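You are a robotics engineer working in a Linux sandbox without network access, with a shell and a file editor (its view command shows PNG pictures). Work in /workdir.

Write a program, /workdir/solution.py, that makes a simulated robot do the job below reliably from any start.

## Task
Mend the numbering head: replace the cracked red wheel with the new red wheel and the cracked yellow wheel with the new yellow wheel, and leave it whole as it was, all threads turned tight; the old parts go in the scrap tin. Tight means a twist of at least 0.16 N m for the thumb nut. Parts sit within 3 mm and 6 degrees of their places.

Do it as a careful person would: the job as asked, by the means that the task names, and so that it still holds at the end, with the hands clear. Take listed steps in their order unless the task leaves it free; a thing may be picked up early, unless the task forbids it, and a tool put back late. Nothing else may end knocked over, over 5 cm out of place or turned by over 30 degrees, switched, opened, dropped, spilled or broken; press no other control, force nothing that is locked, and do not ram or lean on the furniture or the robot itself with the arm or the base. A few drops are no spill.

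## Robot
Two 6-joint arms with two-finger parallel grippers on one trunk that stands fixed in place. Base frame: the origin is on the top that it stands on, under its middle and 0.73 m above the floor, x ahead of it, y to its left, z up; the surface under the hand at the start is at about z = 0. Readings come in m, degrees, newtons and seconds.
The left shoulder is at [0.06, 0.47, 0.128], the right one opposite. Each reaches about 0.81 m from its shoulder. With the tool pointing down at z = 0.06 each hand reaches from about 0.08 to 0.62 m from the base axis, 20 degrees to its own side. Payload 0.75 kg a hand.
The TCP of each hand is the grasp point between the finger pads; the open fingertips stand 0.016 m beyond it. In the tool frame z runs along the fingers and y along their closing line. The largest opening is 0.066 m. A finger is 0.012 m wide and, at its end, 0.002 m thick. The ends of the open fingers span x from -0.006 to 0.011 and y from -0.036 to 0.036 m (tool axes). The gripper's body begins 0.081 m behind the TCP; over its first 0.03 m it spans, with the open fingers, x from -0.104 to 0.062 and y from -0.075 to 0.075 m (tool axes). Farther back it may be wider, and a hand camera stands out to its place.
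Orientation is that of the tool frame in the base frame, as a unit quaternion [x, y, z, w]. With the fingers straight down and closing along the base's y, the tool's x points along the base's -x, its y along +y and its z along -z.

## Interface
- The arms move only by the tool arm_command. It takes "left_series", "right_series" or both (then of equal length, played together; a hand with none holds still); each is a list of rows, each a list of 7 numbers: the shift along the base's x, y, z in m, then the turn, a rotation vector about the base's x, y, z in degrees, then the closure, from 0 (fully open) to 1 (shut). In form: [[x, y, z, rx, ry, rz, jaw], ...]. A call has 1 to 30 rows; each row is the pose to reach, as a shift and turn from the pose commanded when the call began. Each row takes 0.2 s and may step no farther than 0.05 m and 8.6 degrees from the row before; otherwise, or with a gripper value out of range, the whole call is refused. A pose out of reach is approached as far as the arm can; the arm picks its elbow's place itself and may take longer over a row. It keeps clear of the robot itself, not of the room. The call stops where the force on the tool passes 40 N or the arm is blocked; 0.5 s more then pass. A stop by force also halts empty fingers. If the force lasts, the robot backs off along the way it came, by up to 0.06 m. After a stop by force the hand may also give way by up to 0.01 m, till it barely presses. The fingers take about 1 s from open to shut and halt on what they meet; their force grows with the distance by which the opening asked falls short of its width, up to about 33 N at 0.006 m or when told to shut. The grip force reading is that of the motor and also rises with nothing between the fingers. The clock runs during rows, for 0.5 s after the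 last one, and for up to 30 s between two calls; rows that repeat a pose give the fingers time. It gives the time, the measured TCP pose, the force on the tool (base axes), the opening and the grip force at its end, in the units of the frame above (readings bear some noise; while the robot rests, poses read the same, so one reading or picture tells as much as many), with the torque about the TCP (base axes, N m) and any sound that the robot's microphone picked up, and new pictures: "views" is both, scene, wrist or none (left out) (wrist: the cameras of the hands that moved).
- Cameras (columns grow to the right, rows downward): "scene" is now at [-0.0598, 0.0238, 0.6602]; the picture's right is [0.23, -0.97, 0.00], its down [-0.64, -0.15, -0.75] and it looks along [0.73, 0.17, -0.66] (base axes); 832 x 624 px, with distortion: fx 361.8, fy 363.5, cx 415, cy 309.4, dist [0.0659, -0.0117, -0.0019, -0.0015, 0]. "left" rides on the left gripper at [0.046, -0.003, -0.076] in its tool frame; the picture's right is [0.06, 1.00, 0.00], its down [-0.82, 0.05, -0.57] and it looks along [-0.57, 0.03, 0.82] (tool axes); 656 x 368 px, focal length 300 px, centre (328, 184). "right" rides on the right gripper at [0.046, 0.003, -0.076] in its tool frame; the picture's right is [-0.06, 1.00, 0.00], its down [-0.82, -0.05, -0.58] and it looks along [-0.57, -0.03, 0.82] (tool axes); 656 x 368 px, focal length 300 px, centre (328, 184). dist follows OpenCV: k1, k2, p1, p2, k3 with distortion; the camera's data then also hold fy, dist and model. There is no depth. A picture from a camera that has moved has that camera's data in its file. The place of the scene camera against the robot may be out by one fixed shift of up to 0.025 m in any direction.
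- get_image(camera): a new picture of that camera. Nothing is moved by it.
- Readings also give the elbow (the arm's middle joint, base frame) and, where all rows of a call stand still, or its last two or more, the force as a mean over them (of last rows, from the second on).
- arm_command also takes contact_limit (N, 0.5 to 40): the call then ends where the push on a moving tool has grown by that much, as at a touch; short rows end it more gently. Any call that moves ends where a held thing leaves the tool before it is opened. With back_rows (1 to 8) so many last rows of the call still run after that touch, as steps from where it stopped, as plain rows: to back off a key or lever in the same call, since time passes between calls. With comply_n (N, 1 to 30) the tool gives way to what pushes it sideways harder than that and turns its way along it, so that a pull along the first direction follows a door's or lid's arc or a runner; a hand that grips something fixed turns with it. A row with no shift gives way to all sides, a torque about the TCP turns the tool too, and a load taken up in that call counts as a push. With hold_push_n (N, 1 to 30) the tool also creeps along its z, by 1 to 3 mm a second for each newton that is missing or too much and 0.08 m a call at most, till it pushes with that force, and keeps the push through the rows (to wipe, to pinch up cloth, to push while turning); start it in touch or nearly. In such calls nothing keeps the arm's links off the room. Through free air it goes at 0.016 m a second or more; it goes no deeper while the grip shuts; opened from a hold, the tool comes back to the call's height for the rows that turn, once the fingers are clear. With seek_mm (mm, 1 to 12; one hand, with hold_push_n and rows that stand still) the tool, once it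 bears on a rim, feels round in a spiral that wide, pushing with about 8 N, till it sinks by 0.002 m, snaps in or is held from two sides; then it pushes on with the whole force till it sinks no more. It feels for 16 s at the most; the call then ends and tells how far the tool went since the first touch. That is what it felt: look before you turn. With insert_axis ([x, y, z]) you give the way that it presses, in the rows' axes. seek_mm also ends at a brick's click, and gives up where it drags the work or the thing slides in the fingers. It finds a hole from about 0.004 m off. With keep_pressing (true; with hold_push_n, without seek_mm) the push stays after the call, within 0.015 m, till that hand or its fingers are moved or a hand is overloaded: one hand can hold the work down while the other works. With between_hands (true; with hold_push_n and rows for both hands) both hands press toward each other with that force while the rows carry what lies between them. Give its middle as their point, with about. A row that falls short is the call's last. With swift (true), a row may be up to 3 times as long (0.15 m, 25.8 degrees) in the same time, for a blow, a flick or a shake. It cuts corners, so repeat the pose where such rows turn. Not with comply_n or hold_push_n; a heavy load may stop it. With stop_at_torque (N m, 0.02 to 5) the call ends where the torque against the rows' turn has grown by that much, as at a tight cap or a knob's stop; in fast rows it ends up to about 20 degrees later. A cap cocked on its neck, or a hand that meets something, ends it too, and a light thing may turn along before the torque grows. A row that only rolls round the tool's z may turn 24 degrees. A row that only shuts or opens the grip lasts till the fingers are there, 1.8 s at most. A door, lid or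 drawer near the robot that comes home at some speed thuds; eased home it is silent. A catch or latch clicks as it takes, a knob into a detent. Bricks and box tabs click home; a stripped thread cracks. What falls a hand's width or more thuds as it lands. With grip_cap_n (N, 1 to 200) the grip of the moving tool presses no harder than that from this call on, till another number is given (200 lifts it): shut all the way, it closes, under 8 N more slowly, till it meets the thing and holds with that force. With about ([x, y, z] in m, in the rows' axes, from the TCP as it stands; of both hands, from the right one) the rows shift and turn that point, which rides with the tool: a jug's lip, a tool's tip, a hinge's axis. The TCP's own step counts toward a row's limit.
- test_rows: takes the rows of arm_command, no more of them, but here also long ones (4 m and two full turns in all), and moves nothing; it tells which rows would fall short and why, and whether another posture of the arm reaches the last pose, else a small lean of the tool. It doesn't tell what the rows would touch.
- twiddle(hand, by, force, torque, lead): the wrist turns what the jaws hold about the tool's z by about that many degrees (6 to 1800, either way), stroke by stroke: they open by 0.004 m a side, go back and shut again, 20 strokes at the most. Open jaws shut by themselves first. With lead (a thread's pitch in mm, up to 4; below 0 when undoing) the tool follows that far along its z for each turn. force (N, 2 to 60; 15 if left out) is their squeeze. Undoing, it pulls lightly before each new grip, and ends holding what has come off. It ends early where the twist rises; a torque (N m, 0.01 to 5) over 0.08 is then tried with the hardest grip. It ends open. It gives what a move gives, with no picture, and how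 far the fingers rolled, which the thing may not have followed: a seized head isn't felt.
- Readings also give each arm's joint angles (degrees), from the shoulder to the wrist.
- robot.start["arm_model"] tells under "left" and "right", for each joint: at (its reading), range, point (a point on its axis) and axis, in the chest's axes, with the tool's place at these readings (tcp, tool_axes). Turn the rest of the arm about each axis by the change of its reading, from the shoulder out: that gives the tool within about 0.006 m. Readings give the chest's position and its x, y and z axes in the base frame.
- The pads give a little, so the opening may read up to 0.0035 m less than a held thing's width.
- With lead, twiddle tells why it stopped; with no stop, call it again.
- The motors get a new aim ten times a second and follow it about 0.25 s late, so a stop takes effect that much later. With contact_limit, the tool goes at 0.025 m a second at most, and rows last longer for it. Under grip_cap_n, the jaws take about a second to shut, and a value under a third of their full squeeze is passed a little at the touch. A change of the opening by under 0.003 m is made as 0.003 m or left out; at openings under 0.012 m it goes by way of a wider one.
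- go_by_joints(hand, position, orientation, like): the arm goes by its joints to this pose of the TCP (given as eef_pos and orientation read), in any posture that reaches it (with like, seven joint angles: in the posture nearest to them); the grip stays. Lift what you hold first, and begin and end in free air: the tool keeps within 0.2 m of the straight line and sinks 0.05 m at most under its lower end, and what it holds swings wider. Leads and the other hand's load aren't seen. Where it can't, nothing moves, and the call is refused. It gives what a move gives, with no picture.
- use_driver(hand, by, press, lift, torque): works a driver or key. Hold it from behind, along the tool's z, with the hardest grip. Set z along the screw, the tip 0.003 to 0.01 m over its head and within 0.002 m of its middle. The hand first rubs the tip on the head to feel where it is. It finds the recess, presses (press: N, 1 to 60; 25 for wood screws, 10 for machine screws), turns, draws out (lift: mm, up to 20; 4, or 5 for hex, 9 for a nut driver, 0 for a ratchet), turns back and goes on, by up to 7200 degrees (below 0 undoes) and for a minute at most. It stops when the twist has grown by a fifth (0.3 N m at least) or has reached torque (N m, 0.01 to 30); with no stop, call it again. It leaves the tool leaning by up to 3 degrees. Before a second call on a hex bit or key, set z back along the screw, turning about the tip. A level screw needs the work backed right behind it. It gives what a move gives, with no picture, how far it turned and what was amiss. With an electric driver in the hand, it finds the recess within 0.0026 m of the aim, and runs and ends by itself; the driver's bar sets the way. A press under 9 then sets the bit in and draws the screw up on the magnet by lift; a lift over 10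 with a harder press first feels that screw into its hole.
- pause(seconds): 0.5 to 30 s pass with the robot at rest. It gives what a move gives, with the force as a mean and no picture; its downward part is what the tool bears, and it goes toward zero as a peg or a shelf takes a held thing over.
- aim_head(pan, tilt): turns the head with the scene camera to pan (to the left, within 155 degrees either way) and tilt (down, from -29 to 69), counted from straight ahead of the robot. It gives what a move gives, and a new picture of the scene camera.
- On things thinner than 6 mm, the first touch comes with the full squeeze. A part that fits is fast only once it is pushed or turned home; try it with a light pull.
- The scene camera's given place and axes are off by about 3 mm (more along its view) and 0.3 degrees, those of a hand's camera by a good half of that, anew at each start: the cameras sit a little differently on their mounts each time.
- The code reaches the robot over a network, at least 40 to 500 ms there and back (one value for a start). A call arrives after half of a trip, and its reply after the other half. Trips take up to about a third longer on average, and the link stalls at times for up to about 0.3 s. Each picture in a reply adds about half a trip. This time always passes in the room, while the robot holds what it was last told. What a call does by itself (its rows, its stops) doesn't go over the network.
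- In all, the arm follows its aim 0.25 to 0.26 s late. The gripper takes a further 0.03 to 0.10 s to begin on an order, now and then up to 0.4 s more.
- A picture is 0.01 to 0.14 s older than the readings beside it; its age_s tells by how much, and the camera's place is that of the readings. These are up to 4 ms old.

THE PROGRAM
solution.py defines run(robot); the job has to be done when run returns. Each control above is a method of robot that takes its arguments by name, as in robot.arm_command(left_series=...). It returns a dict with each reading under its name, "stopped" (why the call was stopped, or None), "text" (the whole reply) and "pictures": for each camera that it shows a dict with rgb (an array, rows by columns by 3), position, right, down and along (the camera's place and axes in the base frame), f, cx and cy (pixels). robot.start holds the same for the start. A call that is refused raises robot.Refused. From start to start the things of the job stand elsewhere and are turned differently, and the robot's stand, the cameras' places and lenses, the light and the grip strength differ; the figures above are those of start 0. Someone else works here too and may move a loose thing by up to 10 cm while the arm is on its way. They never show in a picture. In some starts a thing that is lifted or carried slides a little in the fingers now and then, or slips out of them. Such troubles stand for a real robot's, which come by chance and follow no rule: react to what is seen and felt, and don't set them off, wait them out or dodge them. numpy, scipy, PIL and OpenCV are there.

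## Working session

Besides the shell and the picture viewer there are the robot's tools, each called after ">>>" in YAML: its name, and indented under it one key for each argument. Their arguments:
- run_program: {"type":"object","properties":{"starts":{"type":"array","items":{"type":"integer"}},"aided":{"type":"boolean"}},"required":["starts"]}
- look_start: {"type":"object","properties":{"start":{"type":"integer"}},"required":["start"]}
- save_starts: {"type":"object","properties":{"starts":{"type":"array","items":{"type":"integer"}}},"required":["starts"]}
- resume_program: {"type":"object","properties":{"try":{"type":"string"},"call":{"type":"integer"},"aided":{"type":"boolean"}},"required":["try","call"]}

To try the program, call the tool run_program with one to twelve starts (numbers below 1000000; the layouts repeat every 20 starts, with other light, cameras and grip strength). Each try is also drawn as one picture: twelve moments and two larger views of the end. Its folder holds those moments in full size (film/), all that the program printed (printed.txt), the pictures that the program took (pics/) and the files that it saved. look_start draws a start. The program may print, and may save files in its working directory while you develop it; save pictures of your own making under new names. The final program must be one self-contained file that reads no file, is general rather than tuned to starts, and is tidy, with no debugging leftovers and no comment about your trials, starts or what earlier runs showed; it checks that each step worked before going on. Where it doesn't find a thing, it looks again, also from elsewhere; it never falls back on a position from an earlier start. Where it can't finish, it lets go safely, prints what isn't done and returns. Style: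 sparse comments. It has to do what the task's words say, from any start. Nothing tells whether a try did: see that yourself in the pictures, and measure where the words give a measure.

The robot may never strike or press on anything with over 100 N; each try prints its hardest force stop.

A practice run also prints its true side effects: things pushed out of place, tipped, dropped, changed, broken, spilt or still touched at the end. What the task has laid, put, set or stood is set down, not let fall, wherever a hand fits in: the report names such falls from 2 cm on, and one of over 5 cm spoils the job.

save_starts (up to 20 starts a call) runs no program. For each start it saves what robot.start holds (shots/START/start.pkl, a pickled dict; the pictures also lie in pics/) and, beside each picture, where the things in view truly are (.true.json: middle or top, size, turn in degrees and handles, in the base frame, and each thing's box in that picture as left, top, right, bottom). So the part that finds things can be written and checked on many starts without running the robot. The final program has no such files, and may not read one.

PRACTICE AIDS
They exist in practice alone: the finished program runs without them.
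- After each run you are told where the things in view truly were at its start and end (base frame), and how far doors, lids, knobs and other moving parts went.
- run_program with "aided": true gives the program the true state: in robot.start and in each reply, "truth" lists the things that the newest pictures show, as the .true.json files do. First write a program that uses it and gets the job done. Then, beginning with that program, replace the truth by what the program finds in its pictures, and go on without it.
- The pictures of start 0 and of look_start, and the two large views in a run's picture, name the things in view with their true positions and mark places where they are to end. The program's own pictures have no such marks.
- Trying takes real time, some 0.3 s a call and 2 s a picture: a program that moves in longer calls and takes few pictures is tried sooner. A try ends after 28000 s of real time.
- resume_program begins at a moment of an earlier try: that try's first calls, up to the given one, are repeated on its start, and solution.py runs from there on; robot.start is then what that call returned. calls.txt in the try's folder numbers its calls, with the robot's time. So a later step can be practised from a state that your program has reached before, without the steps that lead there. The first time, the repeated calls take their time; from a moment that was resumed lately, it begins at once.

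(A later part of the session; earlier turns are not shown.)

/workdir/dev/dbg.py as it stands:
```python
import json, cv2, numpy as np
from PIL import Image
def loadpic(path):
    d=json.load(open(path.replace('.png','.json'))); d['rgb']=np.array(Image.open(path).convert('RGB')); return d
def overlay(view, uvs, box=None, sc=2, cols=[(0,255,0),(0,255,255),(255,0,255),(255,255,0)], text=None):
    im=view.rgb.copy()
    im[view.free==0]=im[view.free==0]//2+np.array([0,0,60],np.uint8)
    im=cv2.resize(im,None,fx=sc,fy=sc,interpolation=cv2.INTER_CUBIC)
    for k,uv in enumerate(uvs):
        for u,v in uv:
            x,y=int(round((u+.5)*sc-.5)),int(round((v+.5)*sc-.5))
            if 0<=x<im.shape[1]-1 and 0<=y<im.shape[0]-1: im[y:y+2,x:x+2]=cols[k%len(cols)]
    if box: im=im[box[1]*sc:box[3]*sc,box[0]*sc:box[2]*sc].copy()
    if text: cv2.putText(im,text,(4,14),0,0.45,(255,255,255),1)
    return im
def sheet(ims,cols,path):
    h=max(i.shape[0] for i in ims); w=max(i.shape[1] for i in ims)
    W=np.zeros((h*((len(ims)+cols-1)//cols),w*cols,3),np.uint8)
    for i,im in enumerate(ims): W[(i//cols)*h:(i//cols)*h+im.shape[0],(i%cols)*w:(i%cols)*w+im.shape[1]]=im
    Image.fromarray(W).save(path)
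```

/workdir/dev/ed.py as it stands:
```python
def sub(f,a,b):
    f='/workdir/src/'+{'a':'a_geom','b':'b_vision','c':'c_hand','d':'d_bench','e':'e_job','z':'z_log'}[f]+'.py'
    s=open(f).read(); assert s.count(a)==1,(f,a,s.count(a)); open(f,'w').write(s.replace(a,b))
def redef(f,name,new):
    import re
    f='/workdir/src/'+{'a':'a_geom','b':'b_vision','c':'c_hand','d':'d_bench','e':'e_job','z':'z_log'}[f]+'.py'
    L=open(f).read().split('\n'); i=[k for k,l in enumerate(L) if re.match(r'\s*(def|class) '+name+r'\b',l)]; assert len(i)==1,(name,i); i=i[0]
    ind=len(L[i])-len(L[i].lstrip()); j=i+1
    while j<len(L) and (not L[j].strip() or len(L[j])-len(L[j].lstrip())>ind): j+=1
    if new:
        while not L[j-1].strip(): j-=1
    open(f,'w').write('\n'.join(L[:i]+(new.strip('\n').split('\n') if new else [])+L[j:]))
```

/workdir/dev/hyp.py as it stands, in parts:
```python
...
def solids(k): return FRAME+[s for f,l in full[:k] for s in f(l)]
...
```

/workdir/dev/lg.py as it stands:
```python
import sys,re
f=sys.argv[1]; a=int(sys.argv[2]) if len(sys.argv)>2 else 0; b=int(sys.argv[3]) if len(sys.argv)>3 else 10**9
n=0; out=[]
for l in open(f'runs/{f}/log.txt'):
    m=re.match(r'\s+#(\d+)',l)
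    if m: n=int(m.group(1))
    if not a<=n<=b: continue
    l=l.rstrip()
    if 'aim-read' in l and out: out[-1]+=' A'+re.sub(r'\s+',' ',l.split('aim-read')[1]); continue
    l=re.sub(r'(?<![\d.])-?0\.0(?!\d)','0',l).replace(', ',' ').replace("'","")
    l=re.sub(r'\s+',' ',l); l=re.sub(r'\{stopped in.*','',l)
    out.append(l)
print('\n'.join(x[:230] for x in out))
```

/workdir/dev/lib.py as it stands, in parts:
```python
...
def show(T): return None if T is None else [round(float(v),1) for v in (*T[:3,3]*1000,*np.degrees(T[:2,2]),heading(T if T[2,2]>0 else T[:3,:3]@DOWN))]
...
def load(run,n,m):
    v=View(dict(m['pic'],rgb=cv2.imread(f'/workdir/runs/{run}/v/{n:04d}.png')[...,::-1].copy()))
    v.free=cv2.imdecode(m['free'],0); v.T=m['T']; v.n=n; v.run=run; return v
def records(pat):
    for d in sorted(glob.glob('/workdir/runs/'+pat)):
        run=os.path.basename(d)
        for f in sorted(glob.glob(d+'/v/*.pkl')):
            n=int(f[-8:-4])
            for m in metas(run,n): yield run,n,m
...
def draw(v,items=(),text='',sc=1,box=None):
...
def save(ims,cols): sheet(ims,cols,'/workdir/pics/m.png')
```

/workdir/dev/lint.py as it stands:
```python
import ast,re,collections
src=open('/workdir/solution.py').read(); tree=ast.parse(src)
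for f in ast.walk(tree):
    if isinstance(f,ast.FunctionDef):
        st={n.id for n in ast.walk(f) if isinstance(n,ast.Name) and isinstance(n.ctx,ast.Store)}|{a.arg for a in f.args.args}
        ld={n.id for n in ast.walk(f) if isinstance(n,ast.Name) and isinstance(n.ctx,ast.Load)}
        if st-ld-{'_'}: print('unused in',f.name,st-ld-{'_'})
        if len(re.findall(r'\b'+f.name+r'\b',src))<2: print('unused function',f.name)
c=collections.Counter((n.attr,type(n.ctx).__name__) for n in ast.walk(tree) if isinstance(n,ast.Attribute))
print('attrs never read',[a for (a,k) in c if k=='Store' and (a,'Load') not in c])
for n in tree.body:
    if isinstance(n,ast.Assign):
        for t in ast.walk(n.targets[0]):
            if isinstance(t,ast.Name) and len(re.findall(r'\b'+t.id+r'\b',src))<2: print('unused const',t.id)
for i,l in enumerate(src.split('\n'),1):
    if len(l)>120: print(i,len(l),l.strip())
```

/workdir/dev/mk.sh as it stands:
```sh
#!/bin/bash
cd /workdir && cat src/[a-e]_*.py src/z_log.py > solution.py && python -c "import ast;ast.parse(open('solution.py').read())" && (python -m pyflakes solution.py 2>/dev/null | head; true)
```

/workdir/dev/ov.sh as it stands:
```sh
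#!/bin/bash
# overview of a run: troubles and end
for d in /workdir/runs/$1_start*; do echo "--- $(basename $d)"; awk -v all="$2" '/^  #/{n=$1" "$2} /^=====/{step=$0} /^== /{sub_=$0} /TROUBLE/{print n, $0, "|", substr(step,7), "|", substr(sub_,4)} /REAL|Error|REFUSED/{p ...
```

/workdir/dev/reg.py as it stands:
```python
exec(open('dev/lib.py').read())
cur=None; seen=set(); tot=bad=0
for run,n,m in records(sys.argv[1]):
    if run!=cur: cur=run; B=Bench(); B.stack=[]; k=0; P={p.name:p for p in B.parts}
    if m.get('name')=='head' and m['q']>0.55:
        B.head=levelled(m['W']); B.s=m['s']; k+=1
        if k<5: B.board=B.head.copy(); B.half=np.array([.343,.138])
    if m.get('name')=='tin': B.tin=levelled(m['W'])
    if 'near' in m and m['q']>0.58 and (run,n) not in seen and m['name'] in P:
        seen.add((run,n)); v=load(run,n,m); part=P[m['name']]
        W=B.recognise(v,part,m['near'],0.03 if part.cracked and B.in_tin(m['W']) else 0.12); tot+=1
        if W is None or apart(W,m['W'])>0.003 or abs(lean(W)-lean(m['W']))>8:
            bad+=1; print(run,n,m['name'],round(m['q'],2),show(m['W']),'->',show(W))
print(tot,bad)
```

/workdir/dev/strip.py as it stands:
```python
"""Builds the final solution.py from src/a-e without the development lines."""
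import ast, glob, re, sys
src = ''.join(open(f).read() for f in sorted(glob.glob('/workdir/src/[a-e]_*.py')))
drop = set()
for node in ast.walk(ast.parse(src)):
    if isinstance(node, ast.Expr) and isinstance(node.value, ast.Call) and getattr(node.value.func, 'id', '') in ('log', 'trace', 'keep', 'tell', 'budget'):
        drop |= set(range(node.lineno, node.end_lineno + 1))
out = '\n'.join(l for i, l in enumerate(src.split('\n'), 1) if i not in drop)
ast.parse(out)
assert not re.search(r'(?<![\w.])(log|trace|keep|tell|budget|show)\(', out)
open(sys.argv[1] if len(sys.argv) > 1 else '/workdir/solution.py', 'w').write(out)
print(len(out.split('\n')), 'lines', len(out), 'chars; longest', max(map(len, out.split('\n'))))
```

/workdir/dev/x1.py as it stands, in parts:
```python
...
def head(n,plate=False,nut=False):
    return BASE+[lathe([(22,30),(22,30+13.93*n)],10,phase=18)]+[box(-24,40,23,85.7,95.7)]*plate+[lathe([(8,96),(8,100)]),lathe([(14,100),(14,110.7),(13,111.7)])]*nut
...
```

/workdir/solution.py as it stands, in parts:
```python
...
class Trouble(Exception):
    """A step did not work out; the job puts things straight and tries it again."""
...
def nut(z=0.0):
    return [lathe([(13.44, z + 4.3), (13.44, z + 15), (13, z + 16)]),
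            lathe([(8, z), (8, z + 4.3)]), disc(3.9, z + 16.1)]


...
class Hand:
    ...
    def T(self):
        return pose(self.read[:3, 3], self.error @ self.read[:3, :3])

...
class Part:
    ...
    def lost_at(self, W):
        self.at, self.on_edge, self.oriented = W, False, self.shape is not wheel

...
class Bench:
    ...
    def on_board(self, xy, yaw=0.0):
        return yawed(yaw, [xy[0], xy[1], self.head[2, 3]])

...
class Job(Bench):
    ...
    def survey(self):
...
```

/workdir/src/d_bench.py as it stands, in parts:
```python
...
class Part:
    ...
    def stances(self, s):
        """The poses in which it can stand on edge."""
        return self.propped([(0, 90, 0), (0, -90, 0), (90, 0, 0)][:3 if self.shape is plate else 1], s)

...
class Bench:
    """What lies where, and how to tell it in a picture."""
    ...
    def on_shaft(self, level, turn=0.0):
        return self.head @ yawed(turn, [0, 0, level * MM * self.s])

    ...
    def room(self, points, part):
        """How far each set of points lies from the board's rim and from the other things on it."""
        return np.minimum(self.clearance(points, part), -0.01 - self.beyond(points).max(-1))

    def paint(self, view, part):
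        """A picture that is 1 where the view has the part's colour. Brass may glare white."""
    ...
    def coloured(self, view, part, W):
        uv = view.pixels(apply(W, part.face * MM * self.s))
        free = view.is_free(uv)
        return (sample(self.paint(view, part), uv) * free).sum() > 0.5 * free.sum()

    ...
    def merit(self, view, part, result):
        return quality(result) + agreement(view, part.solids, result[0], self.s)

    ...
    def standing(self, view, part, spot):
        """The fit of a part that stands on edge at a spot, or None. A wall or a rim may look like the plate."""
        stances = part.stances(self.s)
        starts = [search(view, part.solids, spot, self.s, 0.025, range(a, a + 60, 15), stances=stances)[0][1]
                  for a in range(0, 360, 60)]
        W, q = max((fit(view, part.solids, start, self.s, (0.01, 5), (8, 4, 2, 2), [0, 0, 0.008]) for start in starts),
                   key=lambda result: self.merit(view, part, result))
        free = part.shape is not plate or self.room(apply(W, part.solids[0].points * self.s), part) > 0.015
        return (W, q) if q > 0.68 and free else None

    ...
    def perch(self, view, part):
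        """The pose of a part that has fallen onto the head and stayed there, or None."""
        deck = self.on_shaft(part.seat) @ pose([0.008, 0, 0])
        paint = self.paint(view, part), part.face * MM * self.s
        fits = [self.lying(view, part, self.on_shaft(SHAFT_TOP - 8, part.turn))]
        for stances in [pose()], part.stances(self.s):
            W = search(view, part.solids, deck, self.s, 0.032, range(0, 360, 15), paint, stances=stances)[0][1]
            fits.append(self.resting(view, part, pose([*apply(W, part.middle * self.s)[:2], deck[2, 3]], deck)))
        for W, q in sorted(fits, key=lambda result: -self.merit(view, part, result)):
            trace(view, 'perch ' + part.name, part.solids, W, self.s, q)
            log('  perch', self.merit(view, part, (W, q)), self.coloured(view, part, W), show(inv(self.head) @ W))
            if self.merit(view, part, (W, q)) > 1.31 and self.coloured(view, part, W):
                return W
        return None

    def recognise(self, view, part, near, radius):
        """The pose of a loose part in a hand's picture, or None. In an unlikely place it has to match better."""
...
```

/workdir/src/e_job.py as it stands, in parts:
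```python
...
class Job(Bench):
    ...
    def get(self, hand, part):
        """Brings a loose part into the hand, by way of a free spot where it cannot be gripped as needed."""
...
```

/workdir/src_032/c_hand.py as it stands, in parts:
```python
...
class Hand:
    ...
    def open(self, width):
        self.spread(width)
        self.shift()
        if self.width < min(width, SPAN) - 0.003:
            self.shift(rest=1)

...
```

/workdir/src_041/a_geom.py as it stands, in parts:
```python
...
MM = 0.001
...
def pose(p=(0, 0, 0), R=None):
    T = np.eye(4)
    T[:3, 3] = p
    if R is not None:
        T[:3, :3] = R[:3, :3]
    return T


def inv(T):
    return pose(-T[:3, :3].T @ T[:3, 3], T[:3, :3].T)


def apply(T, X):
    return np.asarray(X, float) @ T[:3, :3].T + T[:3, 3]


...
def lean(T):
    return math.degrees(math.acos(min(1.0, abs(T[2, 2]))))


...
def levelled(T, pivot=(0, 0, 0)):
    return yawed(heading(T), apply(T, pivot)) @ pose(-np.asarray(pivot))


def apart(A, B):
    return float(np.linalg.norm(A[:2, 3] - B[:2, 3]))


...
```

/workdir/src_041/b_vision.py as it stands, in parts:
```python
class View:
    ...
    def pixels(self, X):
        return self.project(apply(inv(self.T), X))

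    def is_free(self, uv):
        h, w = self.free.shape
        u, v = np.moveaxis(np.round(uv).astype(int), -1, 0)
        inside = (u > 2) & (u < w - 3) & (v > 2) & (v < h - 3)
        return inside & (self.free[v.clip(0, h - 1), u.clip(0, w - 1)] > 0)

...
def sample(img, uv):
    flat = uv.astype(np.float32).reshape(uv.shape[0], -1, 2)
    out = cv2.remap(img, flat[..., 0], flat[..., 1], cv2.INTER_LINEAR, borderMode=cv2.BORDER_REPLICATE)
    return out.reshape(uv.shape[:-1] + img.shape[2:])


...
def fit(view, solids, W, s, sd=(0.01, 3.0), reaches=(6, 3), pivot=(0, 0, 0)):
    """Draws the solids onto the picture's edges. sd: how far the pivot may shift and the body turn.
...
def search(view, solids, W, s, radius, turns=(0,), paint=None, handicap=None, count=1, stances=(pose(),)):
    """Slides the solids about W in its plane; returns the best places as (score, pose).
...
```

View /workdir/pics/m.png

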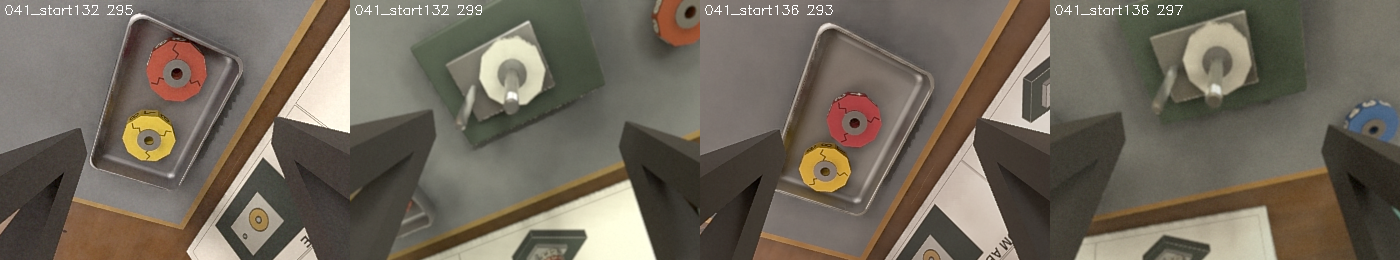

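```bash
cd /workdir && python dev/lg.py 041_start132 284 290 | cut -c1-140; python - <<'E'
exec(open('/workdir/dev/lib.py').read())
cur=None; seen=set(); res=[]
for pat in ('037*','039*','040*','041*','035*','036*'):
  for run,n,m in records(pat):
    if run!=cur: cur=run; B=Bench(); k=0; P={p.name:p for p in B.parts}
    if m.get('name')=='head' and m['q']>0.55:
        B.s=m['s']; B.head=levelled(m['W'],[0,0,.1*B.s]); k+=1; hv=m
        if k<5: B.board=B.head.copy(); B.half=np.array([.343,.138])
    extra=run=='041_start135' and n in (103,106,530,533) and m.get('name')=='head'
    if (m.get('name','').startswith('perch') or extra) and (run,n) not in seen:
        seen.add((run,n)); part=P['thumb nut' if extra else m['name'][6:]]; v=load(run,n,hv); t=time.process_time()
        L=[]; log=lambda *a: L.append((round(a[1],2),bool(a[2]))) if a[0]=='  perch' else 0
        W=B.perch(v,part)
        print(run,n,part.name,L,W is not None and (show(inv(B.head)@W),round(lean(W))),'%.1fs'%(time.process_time()-t))
E
```

```text
 #284 343 L (1r [0.3 -0.7 -13.3 0.2 0.4 -0.5]) > p [381.8 -41.6 58.9] z [5.7 -4.5] y-93.7 F [0.5 -0.5 0.7] T0.02 w40.8/26 A [-4.12 -1.28 2.4
 #285 344 L (1r [-0.9 2.6 -7.0 0.8 0.5 -0.5]) > p [380.1 -38.9 46.5] z [5.0 -3.3] y-94.3 F [0.1 1.5 -0.1] T0.00 w40.8/26 A [-3.3 -1.34 7.81]
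 #286 346 L (8r [0 0 -30.0 0 0 0]) > p [379.6 -38.5 40.0] z [4.9 -3.3] y-94.4 F [-3.4 5.4 0] T-0.04 w40.8/26 {contact_limit: 5} stopped in r
 down 0.453 [380.4 -39.3 19.1 -2.2 3.3 -112.4]
 #287 347 L (1r [0 0 0 0 0 0]) > p [378.9 -39.5 39.9] z [4.7 -3.6] y-94.6 F [-0.8 0.6 0] T0.05 w48.9/0 A [0.7 1. 0.1] [ 1.22 0.33 -0.24]
 #288 348 L (2r [0 0 48.0 -2.1 -1.3 0]) > p [378.9 -37.8 68.4] z [5.1 -3.7] y-94.5 F [0.3 -0.1 -0.7] T0.02 w48.9/0 A [ 0.7 -0.7 19.6] [-0.79
 #289 348 L (1r [0 0 19.5 -1.3 -0.8 0]) > p [379.4 -38.9 89.3] z [5.9 -4.8] y-94.5 F [-0.2 0.6 -1.2] T0.00 w48.9/0 A [ 0.2 0.4 18.2] [-0.9 -
 #290 350 L (4r [0 0 96.7 -8.9 -5.6 0]) > p [380.8 -41.0 189.8] z [11.6 -13.9] y-94.5 F [-0.7 1.1 -0.1] T-0.01 w48.9/0 A [-1.2 2.5 14.39] [-
 places cracked red wheel [(0.12 [379.4 -38.3]) (0.04 [358.1 -60.6]) (0.04 [401.8 -62.6]) (0 [410.9 -44.4])]
TROUBLE the cracked red wheel does not lie in the tin
===== scrap the cracked red wheel
040_start120 491 thumb nut [(0.53, False), (0.48, False), (0.41, False)] False 1.3s
040_start126 149 end plate [(0.94, True), (0.83, True), (0.62, False)] False 3.8s
040_start126 399 end plate [(0.87, False), (0.56, False), (0.55, False)] False 4.1s
041_start130 178 thumb nut [(0.53, False), (0.38, False), (0.33, False)] False 1.3s
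041_start130 369 red wheel [(1.46, False), (0.55, False), (0.38, False)] False 1.5s
041_start132 145 thumb nut [(0.52, False), (0.35, False), (0.29, False)] False 1.3s
041_start132 167 end plate [(0.84, False), (0.83, True), (0.52, False)] False 4.0s
041_start135 100 thumb nut [(0.83, True), (0.77, True), (0.33, False)] False 1.4s
041_start135 103 thumb nut [(1.5, True)] ([-9.5, -9.7, 95.1, -30.9, -48.3, -122.5], 89) 1.3s
041_start135 106 thumb nut [(1.44, True)] ([-9.0, -9.4, 99.3, -30.4, -48.6, -124.5], 89) 1.9s
041_start135 498 end plate [(0.78, True), (0.62, False), (0.51, False)] False 4.1s
041_start135 530 thumb nut [(1.5, True)] ([-9.9, -5.4, 98.0, -19.2, -54.0, -112.3], 89) 1.7s
041_start139 116 thumb nut [(0.48, False), (0.48, False), (0.36, False)] False 1.3s
041_start140 110 thumb nut [(0.56, False), (0.32, False), (0.3, False)] False 1.4s
041_start140 161 cracked yellow wheel [(0.31, False), (0.15, False), (0.15, False)] False 1.8s
036_start14 133 thumb nut [(1.26, False), (0.61, False), (0.39, False)] False 1.3s
036_start14 158 end plate [(1.01, True), (1.01, True), (0.98, True)] False 3.8s
036_start14 263 blue wheel [(0.64, False), (0.56, False), (0.51, False)] False 1.6s
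036_start14 341 red wheel [(0.42, False), (0.34, False), (0.34, False)] False 1.6s
036_start14 702 thumb nut [(1.24, False), (1.23, False), (0.45, False)] False 1.3s
036_start3 132 thumb nut [(0.55, False), (0.51, False), (0.33, False)] False 1.3s
036_start3 178 end plate [(1.05, False), (0.84, False), (0.35, True)] False 4.1s
036_start3 265 cracked red wheel [(1.39, False), (1.34, False), (0.53, False)] False 1.6s
036_start5 154 thumb nut [(1.4, True)] ([-9.4, 2.4, 101.9, -55.3, 15.1, 165.8], 90) 1.3s
036_start5 272 blue wheel [(0.31, False), (0.08, False), (0.08, False)] False 1.6s
036_start5 297 cracked red wheel [(0.28, False), (0.08, False), (0.08, False)] False 1.6s
```

```bash
cd /workdir && cat > dev/t_perch.py <<'E'
exec(open('/workdir/dev/lib.py').read())
B=Bench(); k=0; ims=[]; seen=set()
for run,n,m in records('041_start135'):
    if m.get('name')=='head' and m['q']>0.55:
        B.s=m['s']; B.head=levelled(m['W'],[0,0,.1*B.s]); k+=1
        if k<5: B.board=B.head.copy(); B.half=np.array([.343,.138])
        if n in (100,103,106,530) and n not in seen:
            seen.add(n); v=load(run,n,m); part=B.nut
            deck = B.on_shaft(part.seat) @ pose([0.008, 0, 0]); paint = B.paint(v, part), part.face * MM * B.s
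            sc,W = search(v, part.solids, deck, B.s, 0.032, range(0, 360, 15), paint, stances=part.stances(B.s))[0]
            spot=pose([*apply(W, part.middle * B.s)[:2], deck[2, 3]], deck)
            starts = [search(v, part.solids, spot, B.s, 0.025, range(a, a + 60, 15), stances=part.stances(B.s))[0][1] for a in range(0, 360, 60)]
            r=max((fit(v, part.solids, st, B.s, (0.01, 5), (8, 4, 2, 2), [0, 0, 0.008]) for st in starts),key=lambda r:B.merit(v,part,r))
            print(n,round(sc,2),show(inv(B.head)@W),round(r[1],2),round(B.merit(v,part,r),2),show(inv(B.head)@r[0]),B.coloured(v,part,r[0]))
            c=v.pixels(spot[:3,3]); ims.append(draw(v,[(part.solids,r[0],B.s)],str(n),2,(c[0]-70,c[1]-80,c[0]+70,c[1]+60)))
save(ims,4)
E
python dev/t_perch.py
```

```text
100 0.44 [-9.2, -7.9, 103.5, -28.6, -49.6, -120.0] 0.65 1.31 [-9.6, -8.2, 103.0, -30.7, -48.4, -123.4] True
103 0.56 [-9.7, -8.9, 103.5, -28.6, -49.6, -120.0] 0.79 1.49 [-9.4, -9.8, 94.8, -31.0, -48.1, -123.5] True
106 0.5 [-8.8, -9.0, 103.5, -28.6, -49.6, -120.0] 0.75 1.44 [-9.0, -9.4, 99.3, -30.4, -48.6, -124.5] True
530 0.45 [-16.2, -23.7, 103.5, 14.8, 55.3, 75.0] 0.79 1.49 [-9.9, -5.4, 98.1, -19.2, -54.0, -112.2] True
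```

View /workdir/pics/m.png

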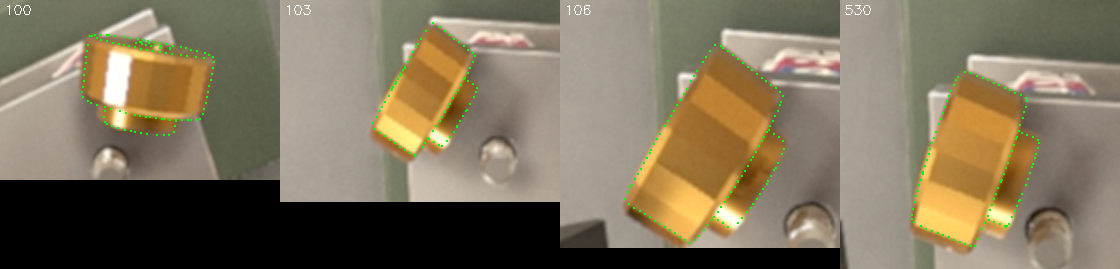

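```bash
cd /workdir && python - <<'E'
exec(open('dev/ed.py').read())
sub('d',"""        free = part.shape is not plate or self.room(apply(W, part.solids[0].points * self.s), part) > 0.015
""","""        sure = part.shape is not plate or q > 0.68 and self.room(apply(W, part.solids[0].points * self.s), part) > 0.015
""")
sub('d',"return (W, q) if q > 0.68 and free else None","return (W, q) if q > 0.6 and sure else None")
sub('d',"if self.merit(view, part, (W, q)) > 1.31 and self.coloured","if self.merit(view, part, (W, q)) > (1.2 if part.colour else 1.31) and self.coloured")
E
cat > dev/t_fp.py <<'E'
exec(open('/workdir/dev/lib.py').read())
cur=None; seen=set(); tot=0
for run,n,m in records(sys.argv[1]):
    if run!=cur: cur=run; B=Bench(); B.stack=[]; k=0; P={p.name:p for p in B.parts}
    if m.get('name')=='head' and m['q']>0.55:
        B.head=levelled(m['W']); B.s=m['s']; k+=1
        if k<5: B.board=B.head.copy(); B.half=np.array([.343,.138])
    if m.get('name')=='tin': B.tin=levelled(m['W'])
    if 'near' in m and n>int(sys.argv[2]) and n not in seen:
        seen.add(n)
        for name in sys.argv[3:]:
          for e in (False,True):
            part=P[name]; part.on_edge=e; v=load(run,n,m); W=B.recognise(v,part,m['near'],0.12); tot+=1
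            if W is not None: print(run,n,name,e,show(W),round(lean(W)))
print(tot)
E
(python dev/t_fp.py 041_start135 534 'thumb nut' > /tmp/a1 &  python dev/t_fp.py 041_start140 290 'thumb nut' > /tmp/a2 & python dev/reg.py '040*' > /tmp/a3 & python dev/reg.py '041*' > /tmp/a4 & wait); tail -n 8 /tmp/a1 /tmp/a2 /tmp/a3 /tmp/a4 | cut -c1-170
```

```text
==> /tmp/a1 <==
041_start135 695 thumb nut False [528.4, -50.3, -18.8, 0.6, 0.7, -13.8] 1
041_start135 695 thumb nut True [326.3, -64.4, 3.9, 56.5, 2.2, 2.0] 81
041_start135 702 thumb nut True [254.0, 188.8, 11.0, 16.3, 54.6, 73.5] 84
041_start135 710 thumb nut False [378.8, -50.6, 12.5, -14.7, -55.2, -104.9] 85
041_start135 710 thumb nut True [386.0, -52.6, 13.1, -13.9, -55.4, -104.1] 86
041_start135 729 thumb nut False [528.5, -50.8, -20.0, 1.0, 0.7, 3.4] 1
041_start135 759 thumb nut False [528.6, -50.3, -20.2, 1.1, 0.7, 8.8] 1
100

==> /tmp/a2 <==
041_start140 461 thumb nut True [350.3, 97.6, 13.4, 0.1, 0.1, -122.9] 0
041_start140 465 thumb nut False [345.2, 90.5, 23.9, 55.2, 15.3, 15.5] 89
041_start140 465 thumb nut True [485.8, -67.8, 38.4, -56.4, 2.9, 177.5] 80
041_start140 469 thumb nut False [353.9, 115.5, -13.8, 0.7, 0.1, 17.0] 1
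041_start140 469 thumb nut True [353.9, 115.2, -13.6, 0.4, 0.2, -93.3] 0
041_start140 474 thumb nut False [396.5, -205.6, 7.5, 0.3, -0.3, -7.3] 0
041_start140 497 thumb nut True [486.0, -66.6, 34.2, -56.3, 2.1, 177.8] 79
116

==> /tmp/a3 <==
120 0

==> /tmp/a4 <==
041_start135 702 thumb nut 0.83 [327.7, 182.7, 30.5, 2.0, 57.3, 88.0] -> None
041_start135 713 thumb nut 0.83 [294.4, 175.2, 18.1, -0.1, 0.0, -10.1] -> None
041_start135 715 thumb nut 0.83 [328.3, 186.9, 33.5, 0.7, 57.3, 89.2] -> None
041_start135 719 thumb nut 0.7 [412.3, -48.4, 13.8, 56.8, -3.1, -3.0] -> None
041_start135 727 thumb nut 0.69 [400.8, -44.7, 16.3, -57.2, 2.5, 177.5] -> None
041_start135 729 thumb nut 0.69 [328.9, -64.9, 12.4, 57.0, 2.6, 2.6] -> [528.5, -50.8, -20.0, 1.0, 0.7, 3.4]
041_start135 743 thumb nut 0.75 [294.7, 174.7, 17.9, -0.0, 0.0, 14.8] -> None
142 23
```

```bash
cd /workdir && sed -i 's/if W is not None: print(run,n,name,e,show(W),round(lean(W)))/if W is not None: print(n,e,show(W)[:3],round(lean(W)),"q%.2f m%.2f"%(Q[-1],B.merit(v,part,(W,Q[-1]))))/; s/^cur=None;/Q=[]; trace=lambda v,nm,so,W,s,q,**k: Q.append(q); cur=None;/' dev/t_fp.py && (python dev/t_fp.py 041_start135 534 'thumb nut' > /tmp/a1 &  python dev/t_fp.py 041_start140 290 'thumb nut' > /tmp/a2 & wait); cat /tmp/a1 /tmp/a2; grep -n "def resting" -A8 src/d_bench.py
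```

```text
559 False [528.5, -50.5, -18.4] 1 q0.66 m1.38
566 False [265.5, 132.1, 11.3] 88 q0.75 m1.25
582 True [453.0, 82.6, 14.0] 85 q0.74 m1.37
588 True [450.7, -36.6, 13.1] 89 q0.68 m1.21
591 True [454.8, 28.6, 15.0] 85 q0.71 m1.31
597 True [448.1, 190.1, 13.5] 89 q0.66 m1.37
602 False [416.4, -47.7, 16.7] 87 q0.65 m1.25
631 False [527.8, -50.4, -18.5] 1 q0.67 m1.39
644 False [388.6, -59.2, 0.0] 0 q0.81 m1.15
644 True [388.2, -59.1, 1.8] 0 q0.81 m1.16
646 False [386.2, -52.6, 13.3] 85 q0.72 m1.32
646 True [388.7, -58.2, -3.7] 0 q0.66 m1.18
665 False [527.5, -50.8, -17.7] 1 q0.68 m1.39
669 True [255.3, 188.5, 11.8] 83 q0.66 m1.27
695 False [528.4, -50.3, -18.8] 1 q0.71 m1.43
695 True [326.3, -64.4, 3.9] 81 q0.66 m1.32
702 True [254.0, 188.8, 11.0] 84 q0.63 m1.21
710 False [378.8, -50.6, 12.5] 85 q0.80 m1.45
710 True [386.0, -52.6, 13.1] 86 q0.67 m1.23
729 False [528.5, -50.8, -20.0] 1 q0.69 m1.41
759 False [528.6, -50.3, -20.2] 1 q0.72 m1.45
100
319 True [406.6, -211.4, 15.1] 89 q0.70 m1.23
323 False [350.5, 97.7, 10.6] 1 q0.79 m1.67
323 True [350.5, 97.8, 10.9] 1 q0.78 m1.66
333 False [355.5, 95.8, -1.5] 1 q0.82 m1.68
333 True [355.3, 95.9, -1.1] 0 q0.82 m1.68
335 False [351.2, 98.2, 10.3] 1 q0.79 m1.67
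335 True [351.1, 98.3, 10.7] 1 q0.80 m1.69
341 True [228.5, 327.5, 23.7] 89 q0.69 m1.24
348 False [397.9, -208.0, 4.4] 1 q0.62 m1.17
371 False [346.1, 93.6, 14.3] 1 q0.67 m1.55
371 True [346.0, 93.9, 13.7] 1 q0.66 m1.54
388 False [348.7, 98.1, 22.5] 0 q0.85 m1.44
388 True [348.6, 98.1, 22.9] 0 q0.85 m1.42
399 False [351.5, 99.2, 6.8] 1 q0.79 m1.64
399 True [351.7, 99.3, 6.6] 0 q0.78 m1.64
412 False [396.7, -205.6, 6.7] 0 q0.62 m1.12
451 False [351.2, 96.6, 25.9] 0 q0.80 m1.67
459 False [352.4, 97.6, 12.5] 2 q0.77 m1.63
459 True [352.5, 97.6, 12.7] 2 q0.75 m1.61
461 False [350.3, 97.6, 13.3] 0 q0.73 m1.59
461 True [350.3, 97.6, 13.4] 0 q0.75 m1.61
465 False [345.2, 90.5, 23.9] 89 q0.75 m1.35
465 True [485.8, -67.8, 38.4] 80 q0.61 m1.21
469 False [353.9, 115.5, -13.8] 1 q0.79 m1.49
469 True [353.9, 115.2, -13.6] 0 q0.78 m1.48
474 False [396.5, -205.6, 7.5] 0 q0.60 m1.13
497 True [486.0, -66.6, 34.2] 79 q0.61 m1.20
116
311:    def resting(self, view, part, spot):
312-        """The fit of a part that lies or stands at a spot."""
313-        lying = self.lying(view, part, spot)
314-        if self.astray(spot[:3, 3]) > 0 or part.shape is plate and not part.on_edge:
315-            return lying
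316-        standing, least = self.standing(view, part, spot), max(self.merit(view, part, lying) + 0.1, 1.2)
317-        return standing if standing and self.merit(view, part, standing) > least else lying
318-
319-    def footing(self, view, point):
```

```bash
cd /workdir && python - <<'E'
exec(open('dev/ed.py').read())
redef('d','coloured','''
    def coloured(self, view, part, W):
        uv = view.pixels(apply(W, np.array([part.face, part.face * [1, 1, 0.4]]) * MM * self.s))
        free = view.is_free(uv)
        return ((sample(self.paint(view, part), uv) * free).sum(1) > 0.5 * free.sum(1)).all()
''')
E
cat > dev/t_col.py <<'E'
exec(open('/workdir/dev/lib.py').read())
cur=None; out=[]
for run,n,m in records(sys.argv[1]):
    if run!=cur: cur=run; B=Bench(); k=0; P={p.name:p for p in B.parts}
    if m.get('name')=='head' and m['q']>0.55:
        B.head=levelled(m['W']); B.s=m['s']; k+=1
        if k<5: B.board=B.head.copy(); B.half=np.array([.343,.138])
    if m.get('name') in P and m['q']>0.55 and B.board is not None and 'near' not in m:
        part=P[m['name']]
        if part is B.nut and apart(m['W'],B.head)<0.005: continue
        v=load(run,n,m); uv=v.pixels(apply(m['W'], np.array([part.face, part.face * [1, 1, 0.4]]) * MM * B.s)); free=v.is_free(uv)
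        r=(sample(B.paint(v, part), uv) * free).sum(1)/free.sum(1).clip(1)
        if r[0]>0.5: out.append((round(float(r[1]),2),round(float(r[0]),2),run,n,m['name'],round(lean(m['W']))))
out.sort(); print(len(out)); [print(o) for o in out[:4]]; print([o[:2] for o in out if o[5]>65][:6])
E
(python dev/t_fp.py 041_start135 534 'thumb nut' > /tmp/a1 & python dev/t_col.py '040*' > /tmp/a2 & python dev/t_col.py '041*' > /tmp/a3 &  python dev/t_col.py '03[0-6]*' > /tmp/a4 & wait); cat /tmp/a1 /tmp/a2 /tmp/a3 /tmp/a4
```

```text
559 False [528.5, -50.5, -18.4] 1 q0.66 m1.38
566 False [265.5, 132.1, 11.3] 88 q0.75 m1.25
602 False [528.1, -50.7, -18.4] 1 q0.69 m1.41
631 False [527.8, -50.4, -18.5] 1 q0.67 m1.39
646 False [386.2, -52.6, 13.3] 85 q0.72 m1.32
646 True [388.7, -58.2, -3.7] 0 q0.66 m1.18
665 False [527.5, -50.8, -17.7] 1 q0.68 m1.39
695 False [528.4, -50.3, -18.8] 1 q0.71 m1.43
695 True [326.3, -64.4, 3.9] 81 q0.66 m1.32
702 True [254.0, 188.8, 11.0] 84 q0.63 m1.21
710 True [386.0, -52.6, 13.1] 86 q0.67 m1.23
729 False [528.5, -50.8, -20.0] 1 q0.69 m1.41
759 False [528.6, -50.3, -20.2] 1 q0.72 m1.45
100
406
(0.77, 1.0, '040_start123', 327, 'blue wheel', 0)
(0.79, 1.0, '040_start125', 320, 'red wheel', 1)
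(0.79, 1.0, '040_start129', 361, 'red wheel', 1)
(0.79, 1.0, '040_start130', 359, 'red wheel', 1)
[]
387
(0.7, 0.8, '041_start135', 506, 'end plate', 1)
(0.77, 1.0, '041_start136', 376, 'yellow wheel', 1)
(0.79, 0.8, '041_start135', 530, 'end plate', 0)
(0.79, 1.0, '041_start130', 351, 'red wheel', 0)
[]
821
(0.6, 0.66, '036_start5', 160, 'end plate', 0)
(0.6, 0.67, '036_start3', 817, 'thumb nut', 1)
(0.64, 0.71, '031_start1', 314, 'thumb nut', 5)
(0.7, 0.74, '036_start5', 154, 'end plate', 0)
[(0.75, 0.73), (0.77, 0.74), (0.79, 0.67), (0.84, 0.66), (0.85, 0.77), (0.85, 0.82)]
```

```bash
cd /workdir && cat > dev/x_135.py <<'E'
def _run(robot):
    job = Job(robot)
    where = job.hands[0].T[:2, 3].copy()
    job.stack.pop()
    job.survey()
    job.nut.lost_at(job.on_board(where))
    job.doubt, job.trouble = job.nut, Trouble('staged')
    job.run()
E
cat src/[a-e]_*.py src/z_log.py dev/x_135.py > solution.py; python -c "import ast;ast.parse(open('solution.py').read())"
```

```text
(no output)
```

>>> resume_program:
  try: "041_start135"
  call: 97

```text
start 135: the program ran to its end; ended at 670 s after 444 calls; force stops 0; side effects: none; picture: runs/042_start135/film.png
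truly, at the start (base frame, m): white wheel middle [0.317, 0.171, 0.036], turned -89.0 degrees; red wheel middle [0.373, 0.278, 0.008], turned 26.0 degrees; blue wheel middle [0.317, 0.171, 0.063], turned -89.0 degrees; yellow wheel middle [0.437, 0.427, 0.008], turned -167.0 degrees; end plate middle [0.317, 0.163, 0.087], turned -89.0 degrees; thumb nut middle [0.317, 0.171, 0.1], turned -89.0 degrees; cracked red wheel middle [0.317, 0.171, 0.049], turned -89.0 degrees; cracked yellow wheel middle [0.317, 0.171, 0.076], turned -89.0 degrees; scrap tin top [0.371, -0.028, 0.006], turned -89.0 degrees; scrap tin middle [0.371, -0.028, 0.013], turned -89.0 degrees; library seal press lever middle [0.259, 0.625, 0.123], turned to -0.0 degrees (shut 0.0, open 26.0); sleeve heat sealer bar middle [0.573, 0.399, 0.086], turned to -0.0 degrees (shut 0.0, open 24.0); service block middle [0.317, 0.171, 0.052], turned -89.0 degrees; library seal press seal die middle [0.287, 0.625, 0.049], slid to -0.0 (shut 0.0, open 0.016); grey baize board middle [0.317, 0.171, -0.004], turned -89.0 degrees; library seal press middle [0.287, 0.625, 0.04], turned -89.0 degrees
truly, at the end (base frame, m): white wheel middle [0.316, 0.171, 0.036], turned -88.0 degrees; red wheel middle [0.317, 0.171, 0.049], turned -88.0 degrees; blue wheel middle [0.317, 0.171, 0.063], turned -88.0 degrees; yellow wheel middle [0.317, 0.171, 0.076], turned -89.0 degrees; end plate middle [0.317, 0.164, 0.087], turned -90.0 degrees; thumb nut middle [0.317, 0.171, 0.1], turned -145.0 degrees; cracked red wheel middle [0.372, -0.002, 0.012], turned -71.0 degrees; cracked yellow wheel middle [0.377, -0.054, 0.012], turned 145.0 degrees; scrap tin top [0.371, -0.027, 0.006], turned -89.0 degrees; numbering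 press knob middle [0.297, -0.525, 0.065], turned to -0.0 degrees (shut 0.0, open 18.0); library seal press lever middle [0.259, 0.625, 0.123], turned to -0.0 degrees (shut 0.0, open 26.0); library seal press seal die middle [0.287, 0.625, 0.049], slid to -0.0 (shut 0.0, open 0.016); numbering press middle [0.3, -0.525, 0.033], turned -89.0 degrees; library seal press middle [0.287, 0.625, 0.04], turned -89.0 degrees; postage printer print key middle [0.56, -0.311, 0.12], slid to -0.0 (shut 0.0, open 0.003); sleeve heat sealer bar middle [0.573, 0.399, 0.086], turned to -0.0 degrees (shut 0.0, open 24.0)
truly, parts that move: library seal press lever turns from 0 (shut) to 26 (open) degrees: -0 at the start, -0 to -0 on the way, -0 at the end; sleeve heat sealer bar turns from 0 (shut) to 24 (open) degrees: -0 at the start, -0 to -0 on the way, -0 at the end; library seal press seal die slides from 0 (shut) to 16 (open) mm: -0 at the start, -0 to -0 on the way, -0 at the end; postage printer print key slides from 0 (shut) to 3 (open) mm: -0 at the start, -0 to -0 on the way, -0 at the end; coin counting bank zero key slides from 0 (shut) to 3 (open) mm: -0 at the start, -0 to -0 on the way, -0 at the end; numbering press knob turns from 0 (shut) to 18 (open) degrees: -0 at the start, -0 to -0 on the way, -0 at the end
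```

```bash
cd /workdir && dev/ov.sh 042 all | cut -c1-100 | sed -n '1,12p;$p'; dev/ov.sh 042 | cut -c1-140; grep "  perch" runs/042_start135/log.txt; python dev/strip.py && python dev/lint.py; cp solution.py dev/final_043.py; cp -r src src_043; dev/mk.sh
```

```text
--- 042_start135
#16 146 ===== find the thumb nut
#20 153 == grasp thumb nut left [0.0, 0.0, 21.5, 0.0, 0.0, 162.0]
#28 160 == put aside thumb nut
#38 172 ===== take off the end plate
#38 172 == grasp end plate left [5.7, 0.0, 18.5, 0.0, 0.0, 180.0]
#53 188 == put aside end plate
#62 199 ===== take off the cracked yellow wheel
#62 199 == grasp cracked yellow wheel left [0.0, 0.0, 19.5, 0.0, 0.0, 162.0]
#79 217 == put aside cracked yellow wheel
#88 226 ===== scrap the cracked yellow wheel
#93 235 == grasp cracked yellow wheel right [0.0, 0.0, 19.5, 0.0, 0.0, 126.0]
#442 670 REAL 1286.238 CPU 24.633 22:38:09
--- 042_start135
#442 670 REAL 1286.238 CPU 24.633 22:38:09
  perch 1.298 True [-9.5, -7.8, 100.6, -29.5, -49.1, -122.4]
1657 lines 79620 chars; longest 120
attrs never read []
```

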